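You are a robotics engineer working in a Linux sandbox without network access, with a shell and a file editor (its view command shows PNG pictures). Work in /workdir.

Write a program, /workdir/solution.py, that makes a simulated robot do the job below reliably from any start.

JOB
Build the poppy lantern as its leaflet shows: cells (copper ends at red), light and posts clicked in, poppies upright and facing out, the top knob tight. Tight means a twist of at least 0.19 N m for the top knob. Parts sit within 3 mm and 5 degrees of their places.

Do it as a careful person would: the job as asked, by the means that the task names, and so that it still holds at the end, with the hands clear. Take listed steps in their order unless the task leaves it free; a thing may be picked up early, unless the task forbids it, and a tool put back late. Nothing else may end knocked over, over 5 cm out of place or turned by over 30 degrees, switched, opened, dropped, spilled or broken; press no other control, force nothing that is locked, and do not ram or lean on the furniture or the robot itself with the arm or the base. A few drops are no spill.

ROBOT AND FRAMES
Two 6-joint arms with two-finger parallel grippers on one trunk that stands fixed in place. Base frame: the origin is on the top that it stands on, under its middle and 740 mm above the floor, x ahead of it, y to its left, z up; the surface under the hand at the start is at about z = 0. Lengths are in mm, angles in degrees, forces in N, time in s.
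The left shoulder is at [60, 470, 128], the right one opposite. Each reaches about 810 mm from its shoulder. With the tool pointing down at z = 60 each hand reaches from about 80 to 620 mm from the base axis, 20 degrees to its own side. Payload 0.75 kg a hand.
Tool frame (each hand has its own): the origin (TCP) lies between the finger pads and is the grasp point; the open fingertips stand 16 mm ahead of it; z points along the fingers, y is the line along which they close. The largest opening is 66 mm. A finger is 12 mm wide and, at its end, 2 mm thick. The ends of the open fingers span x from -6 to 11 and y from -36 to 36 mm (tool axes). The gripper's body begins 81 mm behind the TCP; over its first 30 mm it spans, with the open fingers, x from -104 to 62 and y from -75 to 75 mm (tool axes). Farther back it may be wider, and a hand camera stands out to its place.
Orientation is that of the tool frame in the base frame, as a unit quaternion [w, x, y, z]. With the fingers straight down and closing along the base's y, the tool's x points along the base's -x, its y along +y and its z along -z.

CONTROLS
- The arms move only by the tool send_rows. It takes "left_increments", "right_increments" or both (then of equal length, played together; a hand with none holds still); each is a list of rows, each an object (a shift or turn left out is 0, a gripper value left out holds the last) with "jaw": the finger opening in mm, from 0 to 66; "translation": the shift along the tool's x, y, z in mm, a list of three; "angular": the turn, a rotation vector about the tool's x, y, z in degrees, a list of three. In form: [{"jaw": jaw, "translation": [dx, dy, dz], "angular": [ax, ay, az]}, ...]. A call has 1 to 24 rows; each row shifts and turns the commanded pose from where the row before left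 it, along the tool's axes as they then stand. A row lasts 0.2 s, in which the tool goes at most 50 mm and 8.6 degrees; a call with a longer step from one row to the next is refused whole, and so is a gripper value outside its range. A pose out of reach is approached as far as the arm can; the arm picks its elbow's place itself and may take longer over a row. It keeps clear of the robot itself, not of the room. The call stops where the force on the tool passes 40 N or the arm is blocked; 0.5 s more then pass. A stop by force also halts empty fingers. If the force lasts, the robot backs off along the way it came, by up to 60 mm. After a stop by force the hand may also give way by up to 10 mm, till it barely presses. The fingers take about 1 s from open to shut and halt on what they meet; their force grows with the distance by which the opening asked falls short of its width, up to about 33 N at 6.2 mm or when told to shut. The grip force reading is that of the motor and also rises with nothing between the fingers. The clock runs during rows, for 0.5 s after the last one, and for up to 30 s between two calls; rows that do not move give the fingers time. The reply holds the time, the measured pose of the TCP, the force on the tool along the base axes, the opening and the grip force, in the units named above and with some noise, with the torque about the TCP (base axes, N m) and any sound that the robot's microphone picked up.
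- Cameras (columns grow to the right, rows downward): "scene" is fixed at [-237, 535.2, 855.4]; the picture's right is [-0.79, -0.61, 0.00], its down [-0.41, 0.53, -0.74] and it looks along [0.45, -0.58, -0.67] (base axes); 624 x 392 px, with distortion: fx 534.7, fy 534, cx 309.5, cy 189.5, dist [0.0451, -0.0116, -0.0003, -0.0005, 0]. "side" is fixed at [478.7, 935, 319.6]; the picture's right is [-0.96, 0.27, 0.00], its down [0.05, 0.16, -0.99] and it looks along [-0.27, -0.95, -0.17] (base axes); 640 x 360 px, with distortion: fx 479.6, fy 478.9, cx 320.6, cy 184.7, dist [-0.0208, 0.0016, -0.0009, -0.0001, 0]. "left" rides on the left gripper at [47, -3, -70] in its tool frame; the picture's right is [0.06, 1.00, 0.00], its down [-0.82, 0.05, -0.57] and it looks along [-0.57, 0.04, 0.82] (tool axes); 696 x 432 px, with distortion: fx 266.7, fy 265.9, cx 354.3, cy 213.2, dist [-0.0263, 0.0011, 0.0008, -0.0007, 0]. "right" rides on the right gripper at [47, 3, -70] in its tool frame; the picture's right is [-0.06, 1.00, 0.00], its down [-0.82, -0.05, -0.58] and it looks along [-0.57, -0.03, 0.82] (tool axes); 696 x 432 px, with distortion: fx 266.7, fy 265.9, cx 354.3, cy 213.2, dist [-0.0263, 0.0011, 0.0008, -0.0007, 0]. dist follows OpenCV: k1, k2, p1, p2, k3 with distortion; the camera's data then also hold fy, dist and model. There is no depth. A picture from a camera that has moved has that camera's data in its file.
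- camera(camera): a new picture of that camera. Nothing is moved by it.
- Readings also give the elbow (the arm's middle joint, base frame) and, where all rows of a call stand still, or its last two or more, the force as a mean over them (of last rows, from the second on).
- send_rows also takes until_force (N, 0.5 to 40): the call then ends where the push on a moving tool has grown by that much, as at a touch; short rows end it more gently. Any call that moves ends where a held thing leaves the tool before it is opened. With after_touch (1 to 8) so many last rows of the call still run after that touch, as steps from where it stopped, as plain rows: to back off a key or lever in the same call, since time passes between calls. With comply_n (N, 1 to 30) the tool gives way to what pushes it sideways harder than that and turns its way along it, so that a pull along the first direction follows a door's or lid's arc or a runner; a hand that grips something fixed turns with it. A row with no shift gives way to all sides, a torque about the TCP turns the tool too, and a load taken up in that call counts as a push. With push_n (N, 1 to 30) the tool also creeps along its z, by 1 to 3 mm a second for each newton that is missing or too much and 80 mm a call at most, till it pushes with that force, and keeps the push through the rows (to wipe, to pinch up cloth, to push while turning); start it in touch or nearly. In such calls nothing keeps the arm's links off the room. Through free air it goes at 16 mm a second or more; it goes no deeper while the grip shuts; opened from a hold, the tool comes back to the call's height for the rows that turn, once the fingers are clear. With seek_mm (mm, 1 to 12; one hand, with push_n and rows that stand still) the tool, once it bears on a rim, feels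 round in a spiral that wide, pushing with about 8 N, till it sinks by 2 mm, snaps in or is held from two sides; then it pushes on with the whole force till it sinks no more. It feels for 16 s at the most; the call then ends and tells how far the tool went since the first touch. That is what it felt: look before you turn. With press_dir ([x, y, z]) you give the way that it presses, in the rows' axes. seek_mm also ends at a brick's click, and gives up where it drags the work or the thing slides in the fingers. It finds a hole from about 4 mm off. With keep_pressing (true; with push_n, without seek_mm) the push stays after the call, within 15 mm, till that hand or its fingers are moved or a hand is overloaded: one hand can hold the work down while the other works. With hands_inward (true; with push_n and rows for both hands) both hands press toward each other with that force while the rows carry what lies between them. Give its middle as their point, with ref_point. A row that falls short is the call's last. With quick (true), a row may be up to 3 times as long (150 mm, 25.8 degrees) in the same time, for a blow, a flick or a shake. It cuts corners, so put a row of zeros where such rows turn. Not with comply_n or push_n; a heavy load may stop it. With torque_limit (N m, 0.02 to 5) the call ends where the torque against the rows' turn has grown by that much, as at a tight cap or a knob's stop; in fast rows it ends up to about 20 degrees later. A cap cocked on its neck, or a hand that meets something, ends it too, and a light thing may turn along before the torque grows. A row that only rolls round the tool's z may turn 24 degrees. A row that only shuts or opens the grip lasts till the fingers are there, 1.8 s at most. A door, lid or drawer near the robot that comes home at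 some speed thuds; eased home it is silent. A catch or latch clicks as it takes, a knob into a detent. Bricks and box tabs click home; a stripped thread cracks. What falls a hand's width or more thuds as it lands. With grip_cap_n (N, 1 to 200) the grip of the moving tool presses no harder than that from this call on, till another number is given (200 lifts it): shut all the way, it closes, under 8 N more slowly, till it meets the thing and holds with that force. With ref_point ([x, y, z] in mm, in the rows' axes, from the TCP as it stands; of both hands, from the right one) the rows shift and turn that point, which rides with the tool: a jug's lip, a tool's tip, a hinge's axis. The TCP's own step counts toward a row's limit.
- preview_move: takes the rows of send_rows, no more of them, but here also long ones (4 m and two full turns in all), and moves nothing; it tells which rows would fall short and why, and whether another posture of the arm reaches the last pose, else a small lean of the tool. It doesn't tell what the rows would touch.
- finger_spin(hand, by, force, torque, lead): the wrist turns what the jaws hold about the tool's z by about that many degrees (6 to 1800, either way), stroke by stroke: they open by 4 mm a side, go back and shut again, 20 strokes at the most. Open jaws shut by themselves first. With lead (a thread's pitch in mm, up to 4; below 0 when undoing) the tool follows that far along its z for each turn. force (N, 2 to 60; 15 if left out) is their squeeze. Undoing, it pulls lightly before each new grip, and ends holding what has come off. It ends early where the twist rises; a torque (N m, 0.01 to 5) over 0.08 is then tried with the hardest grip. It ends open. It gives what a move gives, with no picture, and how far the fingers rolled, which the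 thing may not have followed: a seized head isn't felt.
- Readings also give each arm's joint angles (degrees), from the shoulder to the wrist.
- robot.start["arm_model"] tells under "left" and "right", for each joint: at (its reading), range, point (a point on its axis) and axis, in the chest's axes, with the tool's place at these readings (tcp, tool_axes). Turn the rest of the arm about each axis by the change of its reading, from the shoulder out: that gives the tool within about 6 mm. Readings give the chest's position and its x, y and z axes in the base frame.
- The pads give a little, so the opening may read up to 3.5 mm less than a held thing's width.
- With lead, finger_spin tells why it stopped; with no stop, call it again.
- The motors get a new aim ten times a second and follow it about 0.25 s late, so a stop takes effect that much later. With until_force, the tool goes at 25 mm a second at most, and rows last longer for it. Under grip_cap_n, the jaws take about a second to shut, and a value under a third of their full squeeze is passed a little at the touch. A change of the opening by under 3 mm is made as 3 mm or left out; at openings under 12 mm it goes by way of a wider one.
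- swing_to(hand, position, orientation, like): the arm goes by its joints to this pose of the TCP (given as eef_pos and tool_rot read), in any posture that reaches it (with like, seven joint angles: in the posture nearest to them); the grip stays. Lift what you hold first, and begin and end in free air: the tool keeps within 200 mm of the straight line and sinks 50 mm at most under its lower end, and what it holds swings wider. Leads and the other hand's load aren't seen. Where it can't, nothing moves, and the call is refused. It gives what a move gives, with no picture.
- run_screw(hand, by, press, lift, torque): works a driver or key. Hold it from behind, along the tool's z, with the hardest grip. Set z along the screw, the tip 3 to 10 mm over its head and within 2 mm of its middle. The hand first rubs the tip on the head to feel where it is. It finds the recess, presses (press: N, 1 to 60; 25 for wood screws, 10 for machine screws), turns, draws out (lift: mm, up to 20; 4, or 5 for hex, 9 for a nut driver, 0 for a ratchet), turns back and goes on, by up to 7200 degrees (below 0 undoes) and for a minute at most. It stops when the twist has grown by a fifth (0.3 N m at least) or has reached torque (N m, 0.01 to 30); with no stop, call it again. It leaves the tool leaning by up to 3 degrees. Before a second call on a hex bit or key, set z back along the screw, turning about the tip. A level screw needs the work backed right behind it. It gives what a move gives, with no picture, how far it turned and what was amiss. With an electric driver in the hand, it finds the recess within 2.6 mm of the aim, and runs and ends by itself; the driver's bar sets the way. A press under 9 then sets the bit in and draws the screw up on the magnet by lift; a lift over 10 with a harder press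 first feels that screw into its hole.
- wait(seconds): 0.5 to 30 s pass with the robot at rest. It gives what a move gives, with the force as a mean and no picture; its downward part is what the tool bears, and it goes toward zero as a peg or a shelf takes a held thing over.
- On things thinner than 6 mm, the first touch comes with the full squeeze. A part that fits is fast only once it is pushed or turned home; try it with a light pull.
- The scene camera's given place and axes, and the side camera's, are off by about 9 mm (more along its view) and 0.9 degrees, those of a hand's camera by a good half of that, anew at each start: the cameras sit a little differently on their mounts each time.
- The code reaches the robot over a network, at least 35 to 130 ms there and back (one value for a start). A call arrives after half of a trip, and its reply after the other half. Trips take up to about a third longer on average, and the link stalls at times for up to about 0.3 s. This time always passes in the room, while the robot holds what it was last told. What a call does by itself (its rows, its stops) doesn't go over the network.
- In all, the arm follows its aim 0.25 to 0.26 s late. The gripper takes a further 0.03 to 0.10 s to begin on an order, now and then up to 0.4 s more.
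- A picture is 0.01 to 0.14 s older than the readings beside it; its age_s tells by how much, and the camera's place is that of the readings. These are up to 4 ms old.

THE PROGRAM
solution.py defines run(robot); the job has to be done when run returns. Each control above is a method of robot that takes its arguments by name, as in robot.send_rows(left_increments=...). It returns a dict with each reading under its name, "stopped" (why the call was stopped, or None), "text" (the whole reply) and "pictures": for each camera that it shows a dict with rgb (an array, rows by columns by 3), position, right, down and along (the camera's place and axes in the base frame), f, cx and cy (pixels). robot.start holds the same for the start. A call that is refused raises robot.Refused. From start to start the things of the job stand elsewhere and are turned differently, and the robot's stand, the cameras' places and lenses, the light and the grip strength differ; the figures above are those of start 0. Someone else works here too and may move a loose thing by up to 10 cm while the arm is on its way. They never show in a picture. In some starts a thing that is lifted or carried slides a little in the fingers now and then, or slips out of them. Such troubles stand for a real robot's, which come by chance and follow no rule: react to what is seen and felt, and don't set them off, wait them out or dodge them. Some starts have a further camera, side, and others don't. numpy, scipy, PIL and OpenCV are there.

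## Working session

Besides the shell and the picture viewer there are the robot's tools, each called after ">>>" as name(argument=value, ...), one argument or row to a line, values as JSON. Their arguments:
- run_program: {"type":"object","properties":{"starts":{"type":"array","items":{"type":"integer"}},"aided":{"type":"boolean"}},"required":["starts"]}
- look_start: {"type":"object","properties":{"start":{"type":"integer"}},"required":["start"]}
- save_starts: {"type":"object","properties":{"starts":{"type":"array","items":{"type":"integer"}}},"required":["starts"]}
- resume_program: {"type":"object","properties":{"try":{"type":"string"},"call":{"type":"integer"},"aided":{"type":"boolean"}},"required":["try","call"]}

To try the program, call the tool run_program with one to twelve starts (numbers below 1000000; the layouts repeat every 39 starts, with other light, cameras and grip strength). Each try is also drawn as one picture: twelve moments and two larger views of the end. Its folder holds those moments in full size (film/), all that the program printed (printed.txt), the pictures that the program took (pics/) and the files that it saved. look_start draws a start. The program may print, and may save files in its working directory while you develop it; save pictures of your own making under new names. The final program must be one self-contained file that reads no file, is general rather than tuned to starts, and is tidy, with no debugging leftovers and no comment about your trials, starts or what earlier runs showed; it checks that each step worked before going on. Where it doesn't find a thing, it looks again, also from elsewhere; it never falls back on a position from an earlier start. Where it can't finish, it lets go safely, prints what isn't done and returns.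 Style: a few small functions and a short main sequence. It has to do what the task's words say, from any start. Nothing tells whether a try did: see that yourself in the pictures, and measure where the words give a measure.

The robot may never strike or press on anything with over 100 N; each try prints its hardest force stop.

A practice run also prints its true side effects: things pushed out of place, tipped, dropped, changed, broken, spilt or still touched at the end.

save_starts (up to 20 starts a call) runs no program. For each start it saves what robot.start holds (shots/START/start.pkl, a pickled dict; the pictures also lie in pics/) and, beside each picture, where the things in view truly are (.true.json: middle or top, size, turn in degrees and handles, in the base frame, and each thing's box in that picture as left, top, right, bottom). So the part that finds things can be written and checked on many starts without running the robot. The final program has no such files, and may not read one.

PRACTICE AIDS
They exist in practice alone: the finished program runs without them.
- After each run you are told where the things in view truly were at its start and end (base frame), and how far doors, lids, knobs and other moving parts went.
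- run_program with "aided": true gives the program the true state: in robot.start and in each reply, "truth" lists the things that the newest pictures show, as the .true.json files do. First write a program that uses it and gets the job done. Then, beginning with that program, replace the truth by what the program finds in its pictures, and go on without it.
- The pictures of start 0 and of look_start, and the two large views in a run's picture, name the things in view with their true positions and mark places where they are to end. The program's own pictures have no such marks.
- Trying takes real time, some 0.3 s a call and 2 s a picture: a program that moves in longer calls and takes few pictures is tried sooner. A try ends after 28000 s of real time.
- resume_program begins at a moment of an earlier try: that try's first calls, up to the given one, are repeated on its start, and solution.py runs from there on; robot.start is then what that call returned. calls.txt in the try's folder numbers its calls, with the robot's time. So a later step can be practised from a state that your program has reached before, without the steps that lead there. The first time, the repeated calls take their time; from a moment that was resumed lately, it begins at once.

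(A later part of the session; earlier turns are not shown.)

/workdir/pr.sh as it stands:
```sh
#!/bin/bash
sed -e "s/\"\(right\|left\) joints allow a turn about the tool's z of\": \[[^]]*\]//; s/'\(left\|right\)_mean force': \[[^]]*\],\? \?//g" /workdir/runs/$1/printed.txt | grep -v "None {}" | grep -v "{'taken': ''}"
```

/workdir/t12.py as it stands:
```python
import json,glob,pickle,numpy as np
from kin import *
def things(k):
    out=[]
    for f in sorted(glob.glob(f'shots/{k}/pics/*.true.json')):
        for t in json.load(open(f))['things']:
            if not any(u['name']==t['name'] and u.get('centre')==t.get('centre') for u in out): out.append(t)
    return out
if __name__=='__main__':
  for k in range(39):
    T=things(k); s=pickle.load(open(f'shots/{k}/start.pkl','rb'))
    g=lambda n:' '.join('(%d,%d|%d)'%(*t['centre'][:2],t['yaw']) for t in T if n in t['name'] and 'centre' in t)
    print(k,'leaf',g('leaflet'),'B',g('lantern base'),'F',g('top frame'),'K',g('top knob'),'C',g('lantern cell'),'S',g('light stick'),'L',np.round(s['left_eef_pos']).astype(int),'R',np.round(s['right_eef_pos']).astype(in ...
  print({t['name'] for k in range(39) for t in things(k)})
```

```bash
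cd /workdir && cat src/f_find.py src/g_calibrate.py
```

```text
# ---------------------------------------------------------------- finding things

def span(low, high, count):
    return np.linspace(low, high, count)


def fence(half_x, half_y, z, count=5):
    points = block(span(-half_x, half_x, count), span(-half_y, half_y, count), (z,))
    return points[(np.abs(points[:, :2]) == (half_x, half_y)).any(1)]


class Look:
    """How a thing at rest shows: (colour, weight, points) about its place on the table.

    period is the turn after which it looks the same; rests are the poses it may have about that place;
    spread is how far it may be from one of them.
    """

    def __init__(self, kind, probes, period, spread, rests=(np.eye(4),)):
        self.kind, self.probes, self.period, self.spread, self.rests = kind, probes, period, spread, rests


FLAT = 3, 3, .5, .3, .3, 4
LOOKS = {look.kind: look for look in [
    Look(BASE, [('dark', .8, block(span(-54, 54, 6), span(-54, 54, 6), (26,))), ('dark', -.8, fence(73, 73, 26)),
                ('red', .4, block((27.7,), (-29, -23, 23, 29), (36,)))], 360, FLAT),
    Look(FRAME, [('dark', 1, np.vstack([fence(47, 47, 6), ring(26, 6, 4)])), ('dark', -.6, square(23, 6)),
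                 ('dark', -.6, fence(66, 66, 6))], 90, FLAT),
    Look(ROOF, [('red', 1, block(span(-54, 54, 5), span(-54, 54, 5), (6,))), ('red', -1, fence(69, 69, 6))], 90, FLAT),
    Look(KNOB, [('dark', .6, ring(7, 16, 8)), ('dark', .4, ring(2, 26, 4)), ('dark', -1, ring(22, 16, 12))], 1,
         (3, 3, .5, .3, .3, 10), [turn('z', a) for a in (0, 15, 30)]),
    Look(CELL, [('blue', .6, block(span(-20, 4, 5), (-3, 3), (10,))), ('copper', .5, block((13, 20), (-3, 3), (10,))),
                ('blue', -.6, block((-16, 0), (-14, 14), (10,)))], 360, (3, 3, 3, .01, 6, 4),
         [shift(z=7), shift(z=14)]),
    Look(STICK, [('yellow', 1.5, block(span(-18, 18, 6), (-4, 4), (16,))),
                 ('pale', .4, block(span(-24, 24, 7), (0,), (10,))),
                 ('yellow', -1, np.vstack([block((-33, 33), (0,), (16,)), block((-10, 10), (-16, 16), (16,))]))],
         180, (3, 3, 3, 4, 5, 12), [shift(z=z) @ turn('y', lie) @ turn('z', a) @ shift(z=-35)
                                    for z in (10, 15) for lie in (-91, 91) for a in (0, 22, 45, 67)]),
    Look(STAND, [('pale', 1, block(span(-102, -22, 4), span(-66, 66, 5), (6,))),
                 ('pale', -1, fence(74, 84, 6) - (45, 0, 0)), ('red', .3, block((0,), POST_SOCKETS, (60,)))], 360, FLAT),
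    Look(RACK, [('pale', .3, fence(64, 45, 6)), ('pale', 1, block(RACK_SLOTS, (-34, 0, 34), (95,))),
                ('wood', -1, fence(60, 42, 6)), ('pale', -.5, fence(85, 62, 6)),
                ('pale', -.7, block((-76, -38, 0, 38, 76), (-34, 34), (95,)))], 180, FLAT),
    Look(LEAFLET, [('pale', 1, block((9,), span(-204, 204, 15), (6,))), ('pale', -1, block((-8,), span(-190, 190, 9), (6,))),
                   ('pale', -.3, block((6,), (-220, 220), (6,)))], 360, (3, 5, 1, .3, 1, 2), [turn('y', 25)])]}


class Chart:
    """The colours that some pictures agree on, over a part of the table."""
    CELL, RIM = 3, 75

    def __init__(self, views, low, high):
        self.views, self.layers = views, {}
        axes = [np.arange(a - self.CELL * self.RIM, b + self.CELL * self.RIM, self.CELL) for a, b in zip(low, high)]
        self.grid = np.dstack(np.meshgrid(*axes, 0., indexing='ij'))
        self.places = self.grid[self.RIM:-self.RIM, self.RIM:-self.RIM]

    def layer(self, colour, z):
        if z not in self.layers:
            points, total = self.grid + (0, 0, z), 0
            for view in self.views:
                near = 9e4 / ((points - view.T[:3, 3]) ** 2).sum(2, keepdims=True)
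                total = total + view.colours_at(points) * np.minimum(near, 2).astype(np.float32)
            self.layers[z] = np.moveaxis(total[..., :-1] / (total[..., -1:] + .02), 2, 0).copy()
        return self.layers[z][COLOURS.index(colour)]

    def places_like(self, look, count):
        """The best matching places for a look, as (score, pose on the table)."""
        rows, columns = self.places.shape[:2]
        best, yaws = np.full((rows, columns), -9, np.float32), np.zeros((rows, columns))
        for yaw in range(0, look.period, 4):
            score = np.zeros_like(best)
            for colour, weight, points in look.probes:
                cells = (apply(turn('z', yaw), points)[:, :2] / self.CELL).round().astype(int) + self.RIM
                score += weight / len(points) * sum(self.layer(colour, z)[i:i + rows, j:j + columns]
                                                    for (i, j), z in zip(cells, points[:, 2]))
            yaws[score > best] = yaw
            best = np.maximum(best, score)
        peaks = np.argwhere(best == ndimage.maximum_filter(best, 9))
        peaks = sorted(map(tuple, peaks), key=lambda at: -best[at])[:count]
        return [(best[at], shift(*self.places[at]) @ turn('z', yaws[at])) for at in peaks]


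def table_tone(views):
    """The colour of the table in these pictures: the commonest one on it."""
    points = block(span(80, 440, 40), span(-450, 200, 60), (0,))
    tones = []
    for view in views:
        uv, inside = view.pixels(apply(inv(view.T), points))
        tones.append(sample(view.tones, uv[None])[0, inside & view.clear(points, ())])
    tones = np.vstack(tones)
    hue = tones[:, ::2] - tones[:, 1:2]
    warm = hue[:, 0] - hue[:, 1] > .2
    return np.median(tones[warm & (norm(hue - np.median(hue[warm], 0), axis=1) < .08)], 0)


def best_views(kind, T, views, things, count=4):
    """The pictures that show most of a shape."""
    return sorted(views, key=lambda view: -view.outline(kind, T, things)[2].sum())[:count]


def best_fit(kind, guesses, spread, views, things=(), shaken=0, **options):
    """The best fit from these guesses, each also shaken a few times by its spread."""
    rng = np.random.default_rng(0)
    guesses = [*guesses] + [T @ twist(.6 * rng.normal(0, spread)) for T in guesses for _ in range(shaken)]
    return max((Fit(kind, T, spread, views, things, **options) for T in guesses),
               key=lambda fit: fit.score * min(1, fit.seen / 30))


def find(kind, chart, things, count=1):
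    """Up to count things of this kind in the chart's pictures, apart from those known."""
    look, found = LOOKS[kind], []
    for match, place in chart.places_like(look, count + 2):
        if match > .5:
            guesses = [place @ rest for rest in look.rests]
            views = best_views(kind, guesses[0], chart.views, things)
            fit = best_fit(kind, guesses, look.spread, views, things, shaken=4 // len(guesses))
            found.append((match + fit.score, Thing(kind, fit.T)))
            DEBUG.append((kind, match, fit.score, fit.T))
    chosen = []
    for merit, thing in sorted(found, key=lambda pair: -pair[0]):
        if merit > 1.1 and all(norm(thing.middle - t.middle) > 12 for t in things + chosen if t.kind is kind):
            chosen.append(thing)
    return chosen[:count]


def table_edge(chart):
    """The y at which the table ends on the right."""
    x, y = chart.grid[:, 0, 0], chart.grid[0, :, 1]
    wood = chart.layer('wood', 0)[(x > 200) & (x < 480)].mean(0)
    return y[np.argmin(np.cumsum(wood[y < -450] - .25))]


DEBUG = []


# ---------------------------------------------------------------- calibration

TABLE = (-30, -620), (600, 260)
JOINT_ERROR, MOUNT_ERROR = [1.5, 1.5, 1.5, 3, 3, 3], [5, 5, 5, .5, .5, .5]


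def sight_base(view, near):
    """The base as one uncalibrated picture shows it, within 15 cm of a place."""
    chart = Chart([view], near[:2] - 150, near[:2] + 150)
    (_, place), = chart.places_like(LOOKS[BASE], 1)
    return best_fit(BASE, [place, place @ QUARTERS[1]], (6, 6, 10, 3, 3, 4), [view], shaken=2,
                    reaches=(14, 8, 4, 2.5), slack=.01)


def adjust(arms, sights, base):
    """Sets the arms' joint offsets and camera mounts so that all sights of the base agree.

    Returns the base's pose and the misfit of each sight.
    """
    terms = []
    for view, fit in sights:
        quarter = turn('z', 90 * round(heading((inv(base) @ fit.T)[:2, 0]) / 90))
        noise = np.linalg.inv(fit.sure) + np.diag([.2, .2, .2, .07, .07, .07]) ** 2
        terms.append((view, inv(fit.T) @ view.T, quarter, np.linalg.inv(np.linalg.cholesky(noise))))
    spread = np.r_[40, 40, 10, np.tile(JOINT_ERROR + MOUNT_ERROR, len(arms))]

    def misfit(x):
        for arm, own in zip(arms, x[3:].reshape(-1, 12)):
            arm.offsets, arm.mount = own[:6], MOUNT[arm.hand] @ twist(own[6:])
        T = base @ shift(*x[:2]) @ turn('z', x[2])
        for view, *_ in terms:
            view.place()
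        return np.concatenate([W @ untwist(seen @ inv(view.T) @ T @ Q) for view, seen, Q, W in terms] + [x / spread])

    x = least_squares(misfit, np.zeros(len(spread)), loss='soft_l1', x_scale=spread, max_nfev=25).x
    return base @ shift(*x[:2]) @ turn('z', x[2]), norm(misfit(x)[:-len(x)].reshape(-1, 6), axis=1)


def calibrate(arms, views, base):
    """Calibrates the arms on pictures of the base; returns its pose, or None if the pictures disagree."""
    sights = [(view, sight_base(view, base[:3, 3])) for view in views]
    for _ in range(2):
        sights = [(view, fit) for view, fit in sights if fit.score > .58 and fit.seen > 100]
        if any(sum(view.arm is arm for view, _ in sights) < 6 for arm in arms):
            return None
        base, misfit = adjust(arms, sights, base)
        DEBUG.append(misfit)
        for view in views:
            view.place()
        sights = [(view, Fit(BASE, base, (3, 3, 3, 1, 1, 1), [view], reaches=(10, 5, 2.5), slack=.01))
                  for view in views]
    return base
```

```bash
cd /workdir && cat src/h_bench.py src/x_dev.py src/y3.py dev.py
```

```text
# ---------------------------------------------------------------- moving about and looking

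PARK = {'left': shift(300, 400, 300) @ DOWN, 'right': shift(320, -400, 290) @ DOWN}
SURVEY = {'right': [(330, -420, 90), (290, -300, 90), (340, -200, 90), (210, -90, 90), (180, -130, -90),
                    (340, -190, -90), (280, -280, -90)],
          'left': [(330, 140, -90), (200, 80, -90), (280, 60, 90)]}
UNSEEN = Kind('unseen', [block((60, 700), (-400, 400), (0, 130)), block((200, 700), (-600, 600), (0, 130)),
                         block((530, 800), (-600, 700), (0, 280)), block((-400, 900), (-900, -560), (0, 900))], step=999)
BEYOND = Kind('beyond', [block((150, 800), (250, 800), (0, 70)), block((520, 800), (200, 800), (0, 280))], step=999)


def view_pose(point, distance, bearing, slope, roll):
    """The tool pose whose camera sees a point from that bearing and slope, clear of the fingers."""
    return (shift(*point) @ turn('z', bearing) @ turn('y', slope) @ DOWN @ turn('z', roll) @ turn('y', 16)
            @ shift(.276 * distance - 47, 0, 70 - .961 * distance))


def travel(a, b):
    return norm((a - b) * (2, 1.5, 1.5, 1.2, 1.2, .5))


class Bench:
    """The two arms, and what is known of the things on the table."""

    def __init__(self, robot):
        self.robot, self.arms = robot, [Arm(robot, 'right'), Arm(robot, 'left')]
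        self.things, self.rng = [Thing(UNSEEN, np.eye(4))], np.random.default_rng(0)
        self.base = self.chart = None

    def other(self, arm):
        return self.arms[arm is self.arms[0]]

    def of_kind(self, kind):
        return [t for t in self.things if t.kind is kind]

    def besides(self, thing):
        return [t for t in self.things if t is not thing]

    def go(self, arm, T):
        """Moves the tool to T through free space; the other arm makes way if need be."""
        goal, other, body = arm.solve(T), self.other(arm), Space.body(arm.width, arm.load)
        if goal is None:
            raise Trouble('a place is out of reach')
        space = Space(arm, self.things, other)
        free = space.gap(goal, body) >= min(30, Space(arm, self.things).gap(goal, body))
        way = space.route(goal, body) if free else None
        if way is None and T is not PARK[arm.hand]:
            self.go(other, PARK[other.hand])
            way = Space(arm, self.things, other).route(goal, body)
        if way is None or not arm.glide(way):
            raise Trouble(f'the {arm.hand} arm found no free way')

    def viewpoints(self, arm, point, distances, slopes, ignore=None, count=60):
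        """Free tool poses, with their joint angles, from which the camera has the point in sight."""
        space, body, found = Space(arm, self.things, self.other(arm)), Space.body(arm.width, arm.load), []
        for _ in range(60 * count):
            T = view_pose(point, *self.rng.uniform(*np.transpose([distances, (-180, 180), slopes, (-60, 60)])))
            q = arm.solve(T)
            if q is not None and space.gap(q, body) > 25:
                eye = (T @ arm.mount)[:3, 3]
                if not any(t.kind.hides(apply(inv(t.T), eye), apply(inv(t.T), [point]))[0]
                           for t in self.things if t is not ignore and t.kind is not UNSEEN):
                    found.append((T, q))
            if len(found) == count:
                break
        return found

    def look_from(self, arm, T):
        self.go(arm, T)
        return arm.look()

    def overview(self, arm):
        views = [self.look_from(arm, shift(x, y, 270) @ turn('z', yaw) @ DOWN) for x, y, yaw in SURVEY[arm.hand]]
        arm.wood = table_tone(views)
        return views

    def circle(self, arm, point, count=8):
        """Pictures of a point from postures that differ as much as they can."""
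        self.go(self.other(arm), PARK[self.other(arm).hand])
        choice = self.viewpoints(arm, point, (200, 330), (0, 50), count=150)
        chosen = sorted(choice, key=lambda c: travel(c[1], arm.q))[:1]
        while len(chosen) < min(count, len(choice)):
            chosen.append(max(choice, key=lambda c: min(travel(c[1], q) for _, q in chosen)))
        return [self.look_from(arm, T) for T, _ in sorted(chosen, key=lambda c: -c[1][5])]

    def survey(self):
        """Calibrates the arms and finds everything on the table."""
        right, left = self.arms
        for arm in left, right:
            self.go(arm, PARK[arm.hand])
            arm.resync()
        views = self.overview(right)
        (_, base), = Chart(views, *TABLE).places_like(LOOKS[BASE], 1)
        close = self.circle(right, base[:3, 3] + 21 * UP)
        self.go(right, PARK['right'])
        views += self.overview(left)
        close += self.circle(left, base[:3, 3] + 21 * UP)
        self.go(left, PARK['left'])
        if calibrate(self.arms, views + close, base) is None:
            raise Trouble('the cameras could not be calibrated')
        self.chart = Chart(views, *TABLE)
        things = [Thing(WALL, shift(y=table_edge(self.chart))), Thing(BEYOND, np.eye(4))]
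        for kind, count in (BASE, 1), (STAND, 1), (RACK, 1), (ROOF, 1), (FRAME, 1), (LEAFLET, 1), (KNOB, 1), (CELL, 2), (STICK, 1):
            things += find(kind, self.chart, things, count)
        self.things, (self.base,) = things, [t for t in things if t.kind is BASE]
        stand, rack = self.of_kind(STAND)[0], self.of_kind(RACK)[0]
        self.things += [Thing(POST, stand.T @ shift(0, y, 19)) for y in POST_SOCKETS]
        self.things += [Thing(PANE, rack.T @ shift(x, 0, 6.5)) for x in RACK_SLOTS]
        for pane in self.of_kind(PANE):
            others = self.besides(pane)
            pane.T = best_fit(PANE, [pane.T @ turn('y', a) for a in (-3, 0, 3)], (1, 1, .5, .3, 1.5, 1),
                              best_views(PANE, pane.T, views + close, others, 6), others, reaches=(5, 3, 2.5)).T
            if poppy_side(pane, views + close, others) < 0:
                pane.T = pane.T @ QUARTERS[2]
        for t in self.things: log(t.kind.name, t.middle, heading(t.T[:2, 0]), t.T[:3, 2])  #dev


def poppy_side(pane, views, things):
    """How much redder a pane's front is than its back."""
    points = apply(pane.T, block((0,), span(-16, 16, 5), span(48, 72, 5)))
    sums = np.full((2, 2), (0, 3.))
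    for view in views:
        toward = view.T[:3, 3] - points[12]
        facing = toward @ pane.T[:3, 0] / norm(toward)
        seen = view.colours_at(points[None])[0] * view.clear(points, things)[:, None]
        sums[int(facing < 0)] += seen[:, [0, -1]].sum(0) * max(0, abs(facing) - .12)
    front, back = sums[:, 0] / sums[:, 1]
    log('poppy', front, back, sums[:, 1])  #dev
    return front - back


import pickle, time, traceback
np.set_printoptions(suppress=True, linewidth=250, precision=2)
REC = []
def log(*a): print(*[np.round(x, 2) if isinstance(x, (float, np.floating)) else x for x in a], flush=True)
class Spy:
    def __init__(s, robot): s.robot, s.start, s.Refused, s.n, s.known = robot, robot.start, robot.Refused, 0, set(robot.start)
    def __getattr__(s, name):
        def call(**k):
            r = getattr(s.robot, name)(**k); s.n += 1; s.last = r
            extra = {a: b for a, b in r.items() if a not in s.known and a not in ('truth', 'taken') and 'allow a turn' not in a and 'mean force' not in a}
            if extra or r.get('stopped'): log('   CALL', s.n, name, r.get('stopped'), extra)
            return r
        return call
def keep(tag, views, items):
    REC.append((tag, [(cv2.imencode('.png', v.rgb)[1], v.arm.hand, v.T.copy(), v.tool.copy(), v.focus, v.centre, v.dist, v.arm.width, v.arm.wood, v.arm.mount) for v in views], [(t.kind.name, t.T.copy()) for t in items]))
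def run(robot):
    spy = Spy(robot)
    try: main(spy)
    except Exception: traceback.print_exc(file=__import__('sys').stdout)
    pickle.dump(REC, open('rec.pkl', 'wb'))
def grasp(point, depth, yaw=0, lean=0):
    return shift(*point) @ turn('z', yaw) @ turn('y', lean) @ DOWN @ shift(-3, 0, -depth)
def state(arm, ref):
    r = arm.reply; h = arm.hand
    return untwist(arm.T @ inv(ref))[3:], arm.T[:3, 3] - ref[:3, 3], 'F', np.array(r[h + '_wrist_force']), 'w', arm.width, r[h + '_gripper_force']
def xpick(B, arm, t, goal, Gs, width, spread, depth, lift):
    S = Space(arm, B.besides(t)); body = Space.body(width + 12); C = []
    for G in Gs:
        for g in goal:
            if min(S.room(shift(z=z) @ T @ G, body) for T in (t.T, g) for z in (0, 30, 70)) > .2:
                C.append((abs(arm.solve(t.T @ G)[5]) + abs(arm.solve(g @ G)[5]), G, g))
    if not C: log('no grasp', t.kind.name); return None
    _, G, g = min(C, key=lambda c: c[0])
    arm.jaw(66); B.go(arm, shift(z=90) @ t.T @ G); V = [arm.look()]
    f = best_fit(t.kind, [t.T], spread, V, B.besides(t), shaken=8); log('pick', t.kind.name, f.score, f.seen, untwist(inv(t.T) @ f.T)); t.T = f.T
    arm.jaw(width + 12)
    lead = arm.settle(shift(z=depth + 4) @ t.T @ G, (3, 0, 10), .7); V.append(arm.look())
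    f = best_fit(t.kind, [t.T], np.array(spread) / 2, V, B.besides(t), shaken=4); log('  again', f.score, f.seen, untwist(inv(t.T) @ f.T)); t.T = f.T
    keep('pick ' + t.kind.name, V, [t])
    T = t.T @ G
    arm.glide([inverse(arm.hand, shift(z=z) @ T) + lead for z in np.linspace(depth + 4, 0, 4)[1:]], 5); log('  down', *state(arm, T))
    arm.jaw(0); arm.send([arm.goal] * 3); log('  shut', *state(arm, T))
    t.grip = inv(arm.T) @ t.T; log('  grip', untwist(t.grip @ G)); B.things.remove(t); arm.load = t
    arm.slide(shift(z=lift) @ forward(arm.hand, arm.goal), 6); log('  up', *state(arm, T))
    v = arm.look(); f = Fit(t.kind, v.tool @ t.grip, (1.5, 1.5, 1.5, 2, 2, 2), [v], B.things, slack=.01); log('  in hand', f.score, f.seen, untwist(inv(v.tool) @ f.T @ inv(t.grip)))
    t.grip = inv(v.tool) @ f.T; t.T = f.T; keep('held', [v], [t])
    return g
def watch(B, arm, point):
    w = B.other(arm); C = B.viewpoints(w, point, (200, 300), (50, 75))
    hand = Thing(hand_kind(round(arm.width)), arm.T)
    if not C: log('no viewpoint'); return []
    T, q = min(C, key=lambda c: travel(c[1], w.q) + .5 * norm(c[0][:3, 3] - point)); return [B.look_from(w, T)]
def xplace(B, arm, goal, entry, tip, offset=(0, 0), over=12):
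    t = arm.load; rel = inv(B.base.T) @ goal
    B.go(arm, shift(z=entry + 25) @ goal @ inv(t.grip))
    V = watch(B, arm, goal[:3, 3] + (entry + 10) * UP); V.append(arm.look()); t.T = arm.T @ t.grip
    hand = Thing(hand_kind(round(arm.width)), arm.T); blk = B.besides(B.base) + [t, hand]
    f = Fit(BASE, B.base.T, (2, 2, .3, .1, .1, 1), V, blk); log('  base', f.score, untwist(inv(B.base.T) @ f.T)); B.base.T = f.T; goal = f.T @ rel
    for v in V:
        f = Fit(BASE, B.base.T, (.7, .7, .7, .25, .25, .25), [v], blk, reaches=(4, 2.5), slack=.01); A = B.base.T @ inv(f.T); log('  anchor', v.arm.hand, f.score, f.seen, untwist(inv(B.base.T) @ f.T))
        v.T, v.tool = A @ v.T, A @ v.tool
    for W in ([V[-1]], V[:1], V):
        f = Fit(t.kind, V[-1].tool @ t.grip, (1.5, 1.5, 1.5, 2, 2, 2), W, B.things + [hand], slack=.15); log('  load', len(W), f.score, f.seen, untwist(inv(V[-1].tool @ t.grip) @ f.T), np.sqrt(np.diag(np.linalg.inv(f.sure))))
    t.T = f.T; t.grip = inv(arm.T) @ f.T; keep('hover', V, [t, B.base])
    T = shift(*offset) @ goal @ inv(t.grip); lead = arm.settle(shift(z=entry + 3) @ T, apply(t.grip, tip), .35)
    aim = lambda z: inverse(arm.hand, shift(z=z) @ T) + lead
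    if entry > 20: arm.glide([aim(z) for z in np.linspace(entry, 16, 5)], 4); log('  in', *state(arm, T))
    z0 = min(entry, 14)
    for z in np.arange(z0, -over, -2):
        arm.send([aim(z + 1), aim(z)]); log('  z', z, *state(arm, T))
        if arm.reply['stopped']: break
    t.T = arm.T @ t.grip; keep('pushed', [B.other(arm).look(), arm.look()], [t, B.base])
    arm.send([aim(z) for z in np.linspace(-over, 0, 4)]); log('  eased', *state(arm, T))
    arm.jaw(arm.width + 14); log('  open', *state(arm, T)); arm.load = None; t.T = goal; B.things.append(t)
    arm.slide(shift(z=70) @ T, 8); arm.jaw(66); V = [B.other(arm).look(), arm.look()]
    f = best_fit(t.kind, [goal], (2, 2, 3, 3, 3, 3), V, B.besides(t), shaken=6); log('  placed', f.score, f.seen, untwist(inv(goal) @ f.T)); t.T = f.T; keep('placed', V, [t, B.base])
def main(robot):
    B = Bench(robot); B.survey(); R, L = B.arms; log('calls', robot.n)
    for t, y, off in zip(B.of_kind(CELL), (-26, 26), ((0, 0), (0, 0))):
        t.T = t.T @ turn('x', -heading([t.T[2, 2], t.T[2, 1]]))
        g = xpick(B, R, t, [B.base.T @ shift(0, y, 34)], [grasp((0, 0, 0), 10, a) for a in (0, 180)], 14, (3, 3, 2, .01, 4, 4), 12, 30)
        if g is not None: xplace(B, R, g, 14, (0, 0, 0), off)
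    for t, Q, off in zip(B.of_kind(POST)[::-1], QUARTERS, ((0, 0), (0, 0), (1, 0), (0, 2))):
        g = xpick(B, R, t, [B.base.T @ Q @ shift(46, 46, 26) @ S for S in QUARTERS], [grasp((0, 0, 82), 3, a) for a in (0, 90, 180, 270)], 16, (1.5, 1.5, .5, .7, .7, 2), 33, 35)
        if g is not None: xplace(B, R, g, 12, (0, 0, -12), off)
# dev helpers: import the modules of src/ as one namespace
import glob,pickle,time,sys
log=lambda *a: None
keep=log
exec(''.join(open(f).read() for f in sorted(glob.glob('/workdir/src/[a-w]_*.py'))))
np.set_printoptions(suppress=True,linewidth=200,precision=2)
from geo import gam,save,grid
from t12 import things as true_things
class Rb:
    def __init__(s,start): s.start=start
def run15(k):
    st,log=pickle.load(open(f'runs/015_start{k}/log.pkl','rb')); arms={h:Arm(Rb(st),h) for h in('right','left')}
    V=[]
    for tag,h,p,r,tr in log:
        v=View(arms[h],p); v.tag=tag; V.append(v)
    T={}
    for l in [st['truth']]+[l[4] for l in log]:
        for t in l or []:
            if 'centre' in t:
                g=T.setdefault(t['name'],[]); g[:]=[u for u in g if norm(np.subtract(u['centre'],t['centre']))>12]+[t]
    return arms,V,T
S15=[1,3,8,11,13,16,17,20,22,24,26,27]
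def draw(v,items,c=None,rad=None,out=400,g=.7,things=()):
    """overlay of (kind,T) items; crop about the world point c"""
    if c is None: s=out/696; p=np.array([347.5,215.5]); W,H=out,int(432*s)
    else:
        C=apply(inv(v.T),c); p=v.pixels(C)[0]; s=out/(2*rad*v.focus[0]/max(C[2],20)); W=H=out
    im=gam(cv2.warpAffine(v.rgb,np.array([[-s,0,W/2+s*p[0]],[0,-s,H/2+s*p[1]]]),(W,H),flags=cv2.INTER_CUBIC),g)
    for n,(kind,T) in enumerate(items):
        oth=[Thing(a,b) for a,b in items if b is not T]+list(things)
        for q in v.outline(kind,T,oth)[0]: cv2.circle(im,tuple(((np.array([W,H])/2-s*(q-p))*16).astype(int).tolist()),12,[(0,255,0),(0,255,255),(255,255,0),(255,0,255)][n%4],-1,cv2.LINE_AA,4)
    return im
def from_truth(T):
    out=[]
    for name,L in T.items():
        for t in L:
            c=np.array(t['centre'],float); Y=turn('z',t['yaw']); P=shift(*c)@Y
            if name=='lantern base': out.append(Thing(BASE,P@shift(z=-c[2])))
            elif name=='top frame': out.append(Thing(FRAME,P@shift(z=-24)))
            elif name=='lantern roof': out.append(Thing(ROOF,P@shift(z=-c[2])))
            elif name=='top knob': out.append(Thing(KNOB,P@shift(z=-15)))
            elif name=='grooved post': out.append(Thing(POST,P@shift(z=-46)))
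            elif name=='poppy pane': out.append(Thing(PANE,P@turn('z',-90)@shift(z=-46)))
            elif name=='lantern cell': out.append(Thing(CELL,P))
            elif name=='light stick': out.append(Thing(STICK,P@turn('y',91.5)@shift(z=-24)))
    ps=[t for t in out if t.kind is POST]
    if len(ps)==4:
        c=np.mean([t.T[:3,3] for t in ps],0); d=max(ps,key=lambda t:t.T[1,3]).T[:3,3]-c
        out.append(Thing(STAND,shift(c[0],c[1])@turn('z',heading(d)-90)))
    ps=[t for t in out if t.kind is PANE]
    if len(ps)==4:
        c=np.mean([t.T[:3,3] for t in ps],0); out.append(Thing(RACK,shift(c[0],c[1])@turn('z',heading(ps[0].T[:3,0]))))
    return out
def cal15(k):
    arms,V,T=run15(k); x=pickle.load(open('v/cal15.pkl','rb'))[k]
    for h,y in(('right',x[:12]),('left',x[12:24])): arms[h].offsets=y[:6]; arms[h].mount=MOUNT[h]@twist(y[6:])
    for v in V: v.place()
    return arms,V,from_truth(T)
```

```bash
cd /workdir && ls runs/016_start1 && ./pr.sh 016_start1 | cut -c1-200 | grep -v "settle" | sed -n 1,110p
```

```text
calls.txt
film
film.png
pics
printed.txt
rec.pkl
solution.py
poppy 0.0 0.31 [77.66  9.18]
poppy 0.0 0.45 [52.2  13.21]
poppy 0.0 0.49 [14.16 14.63]
poppy 0.0 0.65 [ 3.67 20.62]
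wall [ 200. -774.  450.] 0.0 [0. 0. 1.]
beyond [475. 500. 140.] 0.0 [0. 0. 1.]
base [ 253.01 -203.9    19.74] -88.12 [0. 0. 1.]
stand [ 247.45 -383.22    8.62] 2.53 [-0.01 -0.    1.  ]
rack [220.12  -4.78   6.54] 3.18 [-0.    0.01  1.  ]
roof [ 401.62 -211.93   18.44] 82.51 [-0.01  0.    1.  ]
top frame [ 401.89 -416.     23.96] 10.2 [-0.01  0.    1.  ]
leaflet [ 555.49 -189.83  129.9 ] -0.46 [0.45 0.   0.89]
knob [392.14 -12.06  14.14] 23.53 [-0.  0.  1.]
cell [  45.13 -176.32    5.02] 108.37 [-0.01  0.02  1.  ]
cell [ 242.93 -347.55   14.8 ] -87.88 [-0.    0.01  1.  ]
light stick [ 142.18 -131.43    7.57] -143.88 [ 0.67  0.74 -0.04]
post [ 294.95 -439.68   64.  ] 2.53 [-0.01 -0.    1.  ]
post [ 293.23 -400.71   64.  ] 2.53 [-0.01 -0.    1.  ]
post [ 291.51 -361.75   64.  ] 2.53 [-0.01 -0.    1.  ]
post [ 289.79 -322.79   64.  ] 2.53 [-0.01 -0.    1.  ]
pane [162.17  -8.21  51.31] -176.85 [-0.05 -0.    1.  ]
pane [198.48  -6.17  51.83] -176.88 [-0.05 -0.    1.  ]
pane [240.25  -4.03  51.54] -176.77 [0.05 0.01 1.  ]
pane [276.23  -1.85  51.66] -176.98 [0.03 0.01 1.  ]
calls 68
no grasp cell
no grasp cell
pick post 0.72 128.79 [0.33 0.48 0.36 0.05 0.11 0.17]
  again 0.69 296.15 [ 0.01  0.09  0.   -0.06  0.05 -0.22]
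  down [ 0.08 -0.14  0.19] [-0.28  0.73 -0.24] F [1.  0.7 5.2] w 27.9 0.1
  shut [-0.04  0.09  0.19] [-0.47  0.63 -1.27] F [-1.3 -1.4  1. ] w 15.2 30.9
  grip [-0.44 -0.65 -1.27 -0.03 -0.09  0.19]
  up [-0.94  1.24  0.4 ] [-2.94 -1.08 25.31] F [-0.2 -0.1 -7.5] w 15.2 31.3
  in hand 0.67 200.78 [-0.31  0.82  0.42  0.52 -0.11 -0.03]
  base 0.7 [0.57 0.17 0.14 0.   0.06 0.07]
  anchor left 0.7 475.25 [ 0.35 -0.15  0.21 -0.08  0.18  0.16]
  anchor right 0.71 223.95 [-0.31  0.16  0.18  0.12  0.17 -0.17]
  load 1 0.67 188.0 [ 0.27  0.03 -0.11  0.02 -0.09 -0.19] [0.26 0.21 0.37 0.12 0.19 0.5 ]
  load 1 0.64 262.52 [-0.64  0.13  0.18  0.09 -0.01 -1.78] [0.23 1.   0.83 1.37 0.22 0.59]
  load 2 0.64 450.79 [-0.27  0.02  0.23 -0.   -0.04 -0.36] [0.15 0.18 0.24 0.11 0.12 0.37]
  z 12 [0.05 0.05 0.1 ] [-0.94  1.01 13.98] F [ 1.2  2.4 14. ] w 15.2 30.2
  z 10 [ 0.28 -0.29  0.09] [ 0.07  1.49 13.81] F [ 2.4  1.4 15.9] w 15.2 31.1
  z 8 [ 0.52 -0.52 -0.03] [ 0.68  1.68 13.64] F [ 1.8  3.  19.8] w 15.2 30.9
  z 6 [ 0.75 -0.75 -0.15] [ 1.81  1.46 13.67] F [ 1.6  0.2 21.1] w 15.2 31.0
  z 4 [ 0.98 -0.98 -0.15] [ 3.33  1.23 13.69] F [ 0.3 -0.8 23.7] w 15.4 30.7
  z 2 [ 1.21 -1.32 -0.27] [ 4.95  1.51 13.42] F [ 2.2 -0.5 24.7] w 15.4 31.0
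  z 0 [ 1.44 -1.78 -0.39] [ 6.88  1.48 12.85] F [ 2.2 -0.6 27.6] w 15.4 30.9
  z -2 [ 1.56 -1.89 -0.39] [ 7.69  1.57 12.86] F [ 1.4 -1.8 29.3] w 15.4 30.9
  z -4 [ 1.56 -2.12 -0.4 ] [ 8.39  1.56 12.47] F [ 3.5 -1.3 31.5] w 15.4 30.7
  z -6 [ 1.68 -2.46 -0.51] [ 9.6   1.65 11.88] F [ 2.2 -1.4 33.2] w 15.4 31.0
  z -8 [ 1.8  -2.81 -0.52] [11.42  1.22 11.5 ] F [ 4.  -1.6 36.7] w 15.4 31.2
  z -10 [ 1.91 -2.93 -0.64] [12.33  1.   11.31] F [ 3.3 -1.7 35.8] w 15.4 31.0
  eased [ 1.68 -2.59 -0.75] [12.05 -1.   10.89] F [ 2.3 -2.5 17.2] w 15.2 31.1
  open [ 0.15  0.15 -0.06] [ 0.97  0.25 -1.27] F [1.9 1.4 3.2] w 29.3 0.0
  placed 0.32 442.91 [-2.43 -0.4  -1.1   2.24  0.41 -0.84]
pick post 0.69 130.44 [-3.21 -1.76  0.01  0.11  0.15  1.44]
  again 0.67 298.55 [-0.04 -0.15 -0.04 -0.16 -0.02 -0.27]
  down [ 0.01  0.29 -0.45] [ 0.    1.46 -0.94] F [1.6 0.  5.8] w 27.9 0.1
  shut [ 0.01  0.29 -0.45] [ 0.01  1.66 -1.75] F [ 2.8 -1.2  6.9] w 15.2 31.0
  grip [ 0.1  -1.66 -1.75  0.02 -0.29 -0.45]
  up [-0.44  1.21 -0.36] [-3.95 -0.63 27.2 ] F [ 0.3  0.  -7.1] w 15.2 31.3
  in hand 0.66 202.46 [-0.55  1.84 -0.09  0.44 -0.01  0.32]
  base 0.68 [ 0.08 -0.93  0.1  -0.01  0.04 -0.  ]
  anchor left 0.64 334.87 [ 0.37 -0.33  0.37 -0.04  0.17  0.04]
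  anchor right 0.74 229.84 [-0.34  0.25 -0.12 -0.01  0.08 -0.04]
  load 1 0.67 192.05 [ 0.12  0.12  0.09  0.1  -0.1   0.04] [0.28 0.21 0.35 0.12 0.21 0.49]
  load 1 0.76 225.75 [-0.52  0.02  1.02  1.14  1.39  0.02] [0.75 0.49 0.75 0.7  1.08 0.61]
  load 2 0.7 418.69 [-0.54  0.07  0.51  0.12  0.04 -0.02] [0.23 0.15 0.24 0.1  0.19 0.37]
  z 12 [ 0.17 -0.03  0.01] [ 0.2   0.16 12.04] F [1.4 1.8 5.2] w 15.2 31.1
  z 10 [ 0.16 -0.03  0.01] [ 0.51  0.05 10.84] F [-0.5 -1.4  7.5] w 15.2 30.9
  z 8 [ 0.25 -0.11  0.01] [ 0.62  0.05 10.85] F [ 3.4  2.7 13.6] w 15.2 31.5
  z 6 [ 0.33 -0.19  0.01] [ 0.82  0.35 10.75] F [-2.  -2.3 10.1] w 15.2 31.4
  z 4 [ 0.33 -0.19  0.01] [ 0.82  0.35 10.65] F [ 0.2 -1.  16. ] w 15.2 31.2
  z 2 [ 0.49 -0.35  0.01] [ 0.92  1.25 10.37] F [ 0.3  0.  18.1] w 15.2 31.0
  z 0 [ 0.82 -0.51  0.  ] [ 1.33  2.34 10.4 ] F [ 2.4  2.8 21.2] w 15.2 31.1
  z -2 [ 0.82 -0.67  0.  ] [ 1.32  2.74 10.2 ] F [ 0.9  0.8 21.8] w 15.2 30.8
  z -4 [ 1.22 -0.91 -0.  ] [1.33 4.54 9.94] F [ 0.5  1.5 23.3] w 15.2 31.1
  z -6 [ 1.71 -1.07  0.15] [1.14 5.74 9.58] F [ 3.1  5.8 26.9] w 15.4 31.2
  z -8 [ 1.71 -1.07  0.15] [0.93 6.84 9.58] F [ 1.   2.1 26.3] w 15.4 30.7
  z -10 [ 2.2  -1.39  0.23] [0.74 9.04 9.23] F [ 2.8  6.5 30.8] w 15.4 31.7
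  eased [ 0.81 -0.35  0.3 ] [-1.07  4.87  1.27] F [-0.1  2.7  1.6] w 15.2 30.6
  open [ 0.32  0.13 -0.18] [-0.55  1.36 -0.38] F [0.1 0.9 2.4] w 29.3 0.1
  placed 0.7 463.09 [-0.03 -0.42  1.52 -0.02 -0.03  0.28]
pick post 0.41 126.99 [-1.88 -1.76 -0.32  0.11 -0.39  1.22]
  again 0.53 293.27 [-2.   -0.5  -0.05 -0.15 -0.05  0.63]
  down [ 0.07  0.23 -0.1 ] [ 0.61  2.12 -0.07] F [1.1 1.8 5.3] w 27.9 0.0
  shut [ 0.07  0.34 -0.1 ] [ 0.31  1.92 -0.58] F [0.4 0.2 5.2] w 15.2 30.7
  grip [ 0.45 -1.89 -0.59  0.09 -0.34 -0.1 ]
  up [-0.28  1.71 -0.  ] [-3.83  0.86 27.02] F [ 0.4  0.9 -7.6] w 15.2 30.4
  in hand 0.67 214.64 [ 2.21  2.21 -0.42  0.78  0.57 -0.32]
  base 0.65 [-0.37  0.5   0.07  0.    0.04 -0.12]
  anchor left 0.61 318.45 [ 0.16 -0.21 -0.04 -0.07  0.17 -0.  ]
  anchor right 0.72 193.25 [-0.15  0.21  0.22  0.08  0.05 -0.01]
  load 1 0.67 202.06 [ 0.06  0.11  0.15  0.1  -0.09  0.17] [0.26 0.2  0.32 0.12 0.19 0.48]
  load 1 0.76 263.99 [-0.41  0.5   1.25  0.71  0.56  0.07] [0.59 0.78 0.7  1.06 0.77 0.61]
  load 2 0.71 470.27 [-0.19  0.2   0.45  0.1  -0.01  0.25] [0.18 0.17 0.24 0.11 0.14 0.37]
  z 12 [-0.09  0.21  0.05] [ 0.36 -0.17 11.73] F [1.9 2.3 7.1] w 15.2 30.6
  z 10 [-0.01  0.29  0.04] [-0.24 -0.07 11.04] F [1.8 1.9 9.2] w 15.2 30.6
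  z 8 [-0.1   0.37  0.04] [-0.22  0.43  8.12] F [1.  0.9 6.3] w 15.2 30.8
  z 6 [-0.1   0.37  0.03] [-0.12  0.13  6.82] F [1.3 2.  5.7] w 15.2 30.8
  z 4 [-0.1   0.21 -0.14] [-0.52  0.34  3.91] F [1.2 1.2 5.7] w 15.2 31.1
  z 2 [-0.1   0.21 -0.14] [-0.41  0.04  1.5 ] F [0.  1.5 6.1] w 15.2 30.7
  z 0 [-0.1   0.21 -0.15] [-0.51 -0.16  0.2 ] F [0.6 1.9 6.1] w 15.2 30.8
  z -2 [-0.02  0.28  0.01] [-0.39 -0.06  0.  ] F [ 0.7  1.8 12.9] w 15.2 31.1
  z -4 [0.14 0.12 0.01] [ 0.01  0.93 -0.19] F [ 0.5  1.1 15.3] w 15.2 31.3
   CALL 194 send_rows None {, 'heard': 'snap'}
  z -6 [0.22 0.04 0.01] [-0.29  1.24 -0.88] F [-0.4  0.2 18.5] w 15.2 31.0
  z -8 [0.39 0.04 0.01] [-0.28  1.04 -0.86] F [ 0.3  0.7 21.4] w 15.2 30.8
  z -10 [ 0.47 -0.04  0.  ] [-0.28  1.03 -0.85] F [-1.2 -1.3 24.1] w 15.2 30.9
  eased [0.39 0.04 0.01] [-0.59  0.74 -0.96] F [-3.4 -5.6  1.5] w 15.2 31.1
```

```bash
cd /workdir && ./pr.sh 016_start1 | cut -c1-200 | grep -n "settle\|pick\|z 12" | sed -n 1,60p; ./pr.sh 016_start0 | cut -c1-200 | grep -n "settle\|pick\|z 12\|no grasp" | sed -n 1,60p
```

```text
28:pick post 0.72 128.79 [0.33 0.48 0.36 0.05 0.11 0.17]
29:   settle [-0.48 -0.83  0.52] [ 0.02 -0.44  0.32 -0.15 -0.24  0.14]
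30:   settle [ 1.15 -0.1  -0.92] [-0.11  0.4  -0.2  -0.05  0.04 -0.36]
31:   settle [-0.47 -0.35  0.91] [-0.05 -0.04 -0.15  0.06  0.37  0.  ]
44:   settle [-0.61 -0.68  0.53] [ 0.04 -0.35  0.3  -0.06 -0.11  0.04]
45:   settle [ 0.95 -0.38  0.39] [-0.16  0.28 -0.41 -0.01  0.37 -0.05]
46:   settle [-0.65  0.4  -1.38] [-0.02  0.14  0.12  0.18 -0.16 -0.21]
47:   settle [1.2  0.69 0.03] [-0.   -0.06  0.06 -0.05 -0.33 -0.23]
48:   settle [-0.69  0.13 -0.69] [ 0.09  0.05  0.08  0.01 -0.05  0.19]
49:   settle [ 1.03 -1.09  0.71] [-0.2  -0.05 -0.09 -0.08  0.14 -0.07]
50:  z 12 [0.05 0.05 0.1 ] [-0.94  1.01 13.98] F [ 1.2  2.4 14. ] w 15.2 30.2
65:pick post 0.69 130.44 [-3.21 -1.76  0.01  0.11  0.15  1.44]
66:   settle [-0.87 -0.78  0.71] [ 0.05 -0.33  0.15 -0.17  0.08  0.3 ]
67:   settle [-0.33  1.14 -0.49] [ 0.08  0.23 -0.11  0.23  0.11 -0.03]
68:   settle [ 0.61 -1.38  0.24] [-0.38 -0.34  0.25  0.05 -0.36 -0.32]
69:   settle [-0.73  1.24 -0.59] [ 0.26  0.14 -0.    0.08  0.04  0.09]
70:   settle [ 0.04 -0.9   0.21] [-0.17 -0.11  0.05 -0.02  0.02 -0.2 ]
83:   settle [-1.05  0.89  1.18] [ 0.03 -0.27  0.13  0.23 -0.1   0.15]
84:   settle [ 1.04 -0.97 -1.96] [ 0.02  0.35 -0.09 -0.31  0.03 -0.35]
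85:   settle [ 0.66 -0.09  0.87] [-0.18 -0.09 -0.05  0.12  0.03  0.14]
86:   settle [0.98 1.61 2.78] [-0.03 -0.24 -0.24  0.08  0.02 -0.03]
87:   settle [-0.24 -0.65 -1.95] [-0.    0.44 -0.22 -0.03  0.26  0.03]
88:   settle [-1.48 -2.06 -1.53] [ 0.04 -0.13  0.48 -0.07 -0.09  0.09]
89:  z 12 [ 0.17 -0.03  0.01] [ 0.2   0.16 12.04] F [1.4 1.8 5.2] w 15.2 31.1
104:pick post 0.41 126.99 [-1.88 -1.76 -0.32  0.11 -0.39  1.22]
105:   settle [-0.41 -0.5   0.4 ] [-0.12 -0.1   0.    0.04  0.14 -0.18]
118:   settle [ 0.53 -0.08 -0.26] [-0.05  0.18 -0.17 -0.05  0.13  0.02]
119:   settle [-0.58 -1.19  0.36] [-0.16 -0.43  0.46  0.21 -0.21 -0.18]
120:   settle [-0.19  0.03  0.35] [ 0.16 -0.19  0.17 -0.16 -0.15  0.27]
121:  z 12 [-0.09  0.21  0.05] [ 0.36 -0.17 11.73] F [1.9 2.3 7.1] w 15.2 30.6
137:pick post 0.36 134.67 [-0.35 -1.5   0.26  0.98 -0.26  1.13]
138:   settle [-0.08 -1.1   0.3 ] [-0.1  -0.17  0.08 -0.19 -0.07 -0.12]
139:   settle [-0.48  0.77  0.21] [ 0.16 -0.22  0.14  0.05 -0.09  0.06]
140:   settle [0.18 0.78 0.1 ] [ 0.12  0.09 -0.09  0.07  0.06  0.37]
153:   settle [-0.17 -1.03 -0.57] [-0.26 -0.21  0.32  0.17 -0.17 -0.28]
154:   settle [0.48 1.25 0.  ] [ 0.38  0.26 -0.25 -0.31 -0.01  0.53]
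155:   settle [ 0.5  -0.7   0.12] [-0.09 -0.1   0.07 -0.07  0.   -0.27]
156:   settle [-0.49  0.28 -0.18] [-0.05 -0.06  0.1   0.17 -0.1  -0.15]
157:   settle [-0.71 -1.16  0.62] [ 0.02 -0.11 -0.02 -0.03  0.33 -0.01]
158:   settle [-0.44  0.39  0.83] [ 0.09 -0.21  0.03  0.03  0.02 -0.04]
159:  z 12 [-0.07 -0.01 -0.29] [ 0.77  0.56 12.76] F [ 1.8  0.9 10.6] w 14.8 31.1
26:no grasp cell
27:no grasp cell
28:pick post 0.69 162.91 [ 0.16 -0.5   0.09 -0.25  0.28 -0.28]
29:   settle [ 0.74 -0.45  0.66] [-0.17 -0.27  0.13 -0.01 -0.22 -0.  ]
30:   settle [-0.94  0.2   0.11] [ 0.03  0.12 -0.14  0.2   0.32 -0.02]
31:   settle [-0.6  -0.49 -0.9 ] [-0.01 -0.03  0.21  0.05 -0.09 -0.17]
44:   settle [-0.6  -0.15 -0.29] [ 0.   -0.02  0.08  0.08 -0.01  0.16]
45:   settle [ 0.24 -0.17  0.72] [ 0.18 -0.01 -0.13 -0.3   0.18 -0.11]
46:  z 12 [ 0.1   0.14 -0.39] [ 0.34 -0.05 12.49] F [ 0.9 -0.1  8.2] w 15.0 32.5
62:pick post 0.68 162.05 [-0.64  0.14  0.09 -0.16  0.37  0.74]
63:   settle [-0.09 -0.62  0.41] [-0.25 -0.31  0.18  0.2  -0.13 -0.35]
76:   settle [-0.4  -0.02 -0.27] [-0.04  0.11 -0.13  0.13  0.15 -0.01]
77:   settle [0.94 0.09 0.8 ] [ 0.06 -0.14  0.07 -0.25 -0.13  0.07]
78:   settle [-1.22 -0.26 -0.57] [-0.03 -0.04  0.18  0.24 -0.04 -0.11]
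79:   settle [-0.05 -0.45 -0.97] [ 0.09 -0.05  0.26 -0.17 -0.21  0.08]
80:  z 12 [-0.08  0.16 -0.04] [-0.31 -0.28 11.78] F [0.5 1.8 5.2] w 15.0 32.9
96:pick post 0.69 163.75 [ 0.16  0.25  0.12 -0.24  0.6   0.46]
97:   settle [-0.51 -0.71  0.1 ] [-0.04 -0.43  0.31 -0.04 -0.22  0.06]
98:   settle [ 0.86 -0.3  -0.17] [-0.03  0.16 -0.09 -0.18 -0.02 -0.12]
99:   settle [ 0.56  0.15 -0.28] [-0.07  0.06  0.01  0.01 -0.15 -0.1 ]
112:   settle [0.67 0.69 1.97] [-0.06 -0.16 -0.15  0.01  0.07  0.03]
113:   settle [-0.53 -0.76 -1.27] [ 0.06  0.22 -0.08 -0.04  0.19  0.01]
114:   settle [ 0.19  0.17 -1.2 ] [ 0.07  0.07  0.12 -0.13 -0.22  0.03]
115:  z 12 [ 0.02  0.12 -0.06] [-0.17  0.   13.3 ] F [0.8 1.1 4.1] w 15.0 33.2
131:pick post 0.68 163.54 [ 0.01 -0.21  0.03 -0.08  0.38  0.33]
132:   settle [-0.68 -0.45  0.32] [-0.13 -0.24  0.11  0.1   0.07 -0.29]
133:   settle [0.35 0.12 0.11] [ 0.05 -0.02 -0.01 -0.06 -0.09  0.04]
146:   settle [ 1.43 -0.6   0.2 ] [-0.2  -0.15  0.15 -0.07 -0.13 -0.34]
147:   settle [-0.94  0.17 -0.09] [ 0.11  0.04 -0.03  0.05  0.06  0.25]
148:   settle [0.15 0.46 1.21] [-0.04  0.07 -0.33  0.05  0.33  0.1 ]
149:   settle [ 1.29 -0.39 -0.08] [ 0.   -0.    0.02 -0.28 -0.04  0.26]
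150:   settle [-1.23  0.68 -0.79] [ 0.18  0.15 -0.02  0.05 -0.06  0.08]
151:   settle [-0.15 -0.43 -0.59] [-0.04  0.01  0.1   0.05 -0.05 -0.15]
152:  z 12 [-0.12 -0.06 -0.09] [ 0.14  0.46 13.19] F [ 0.9  1.8 10.8] w 15.0 32.3
```

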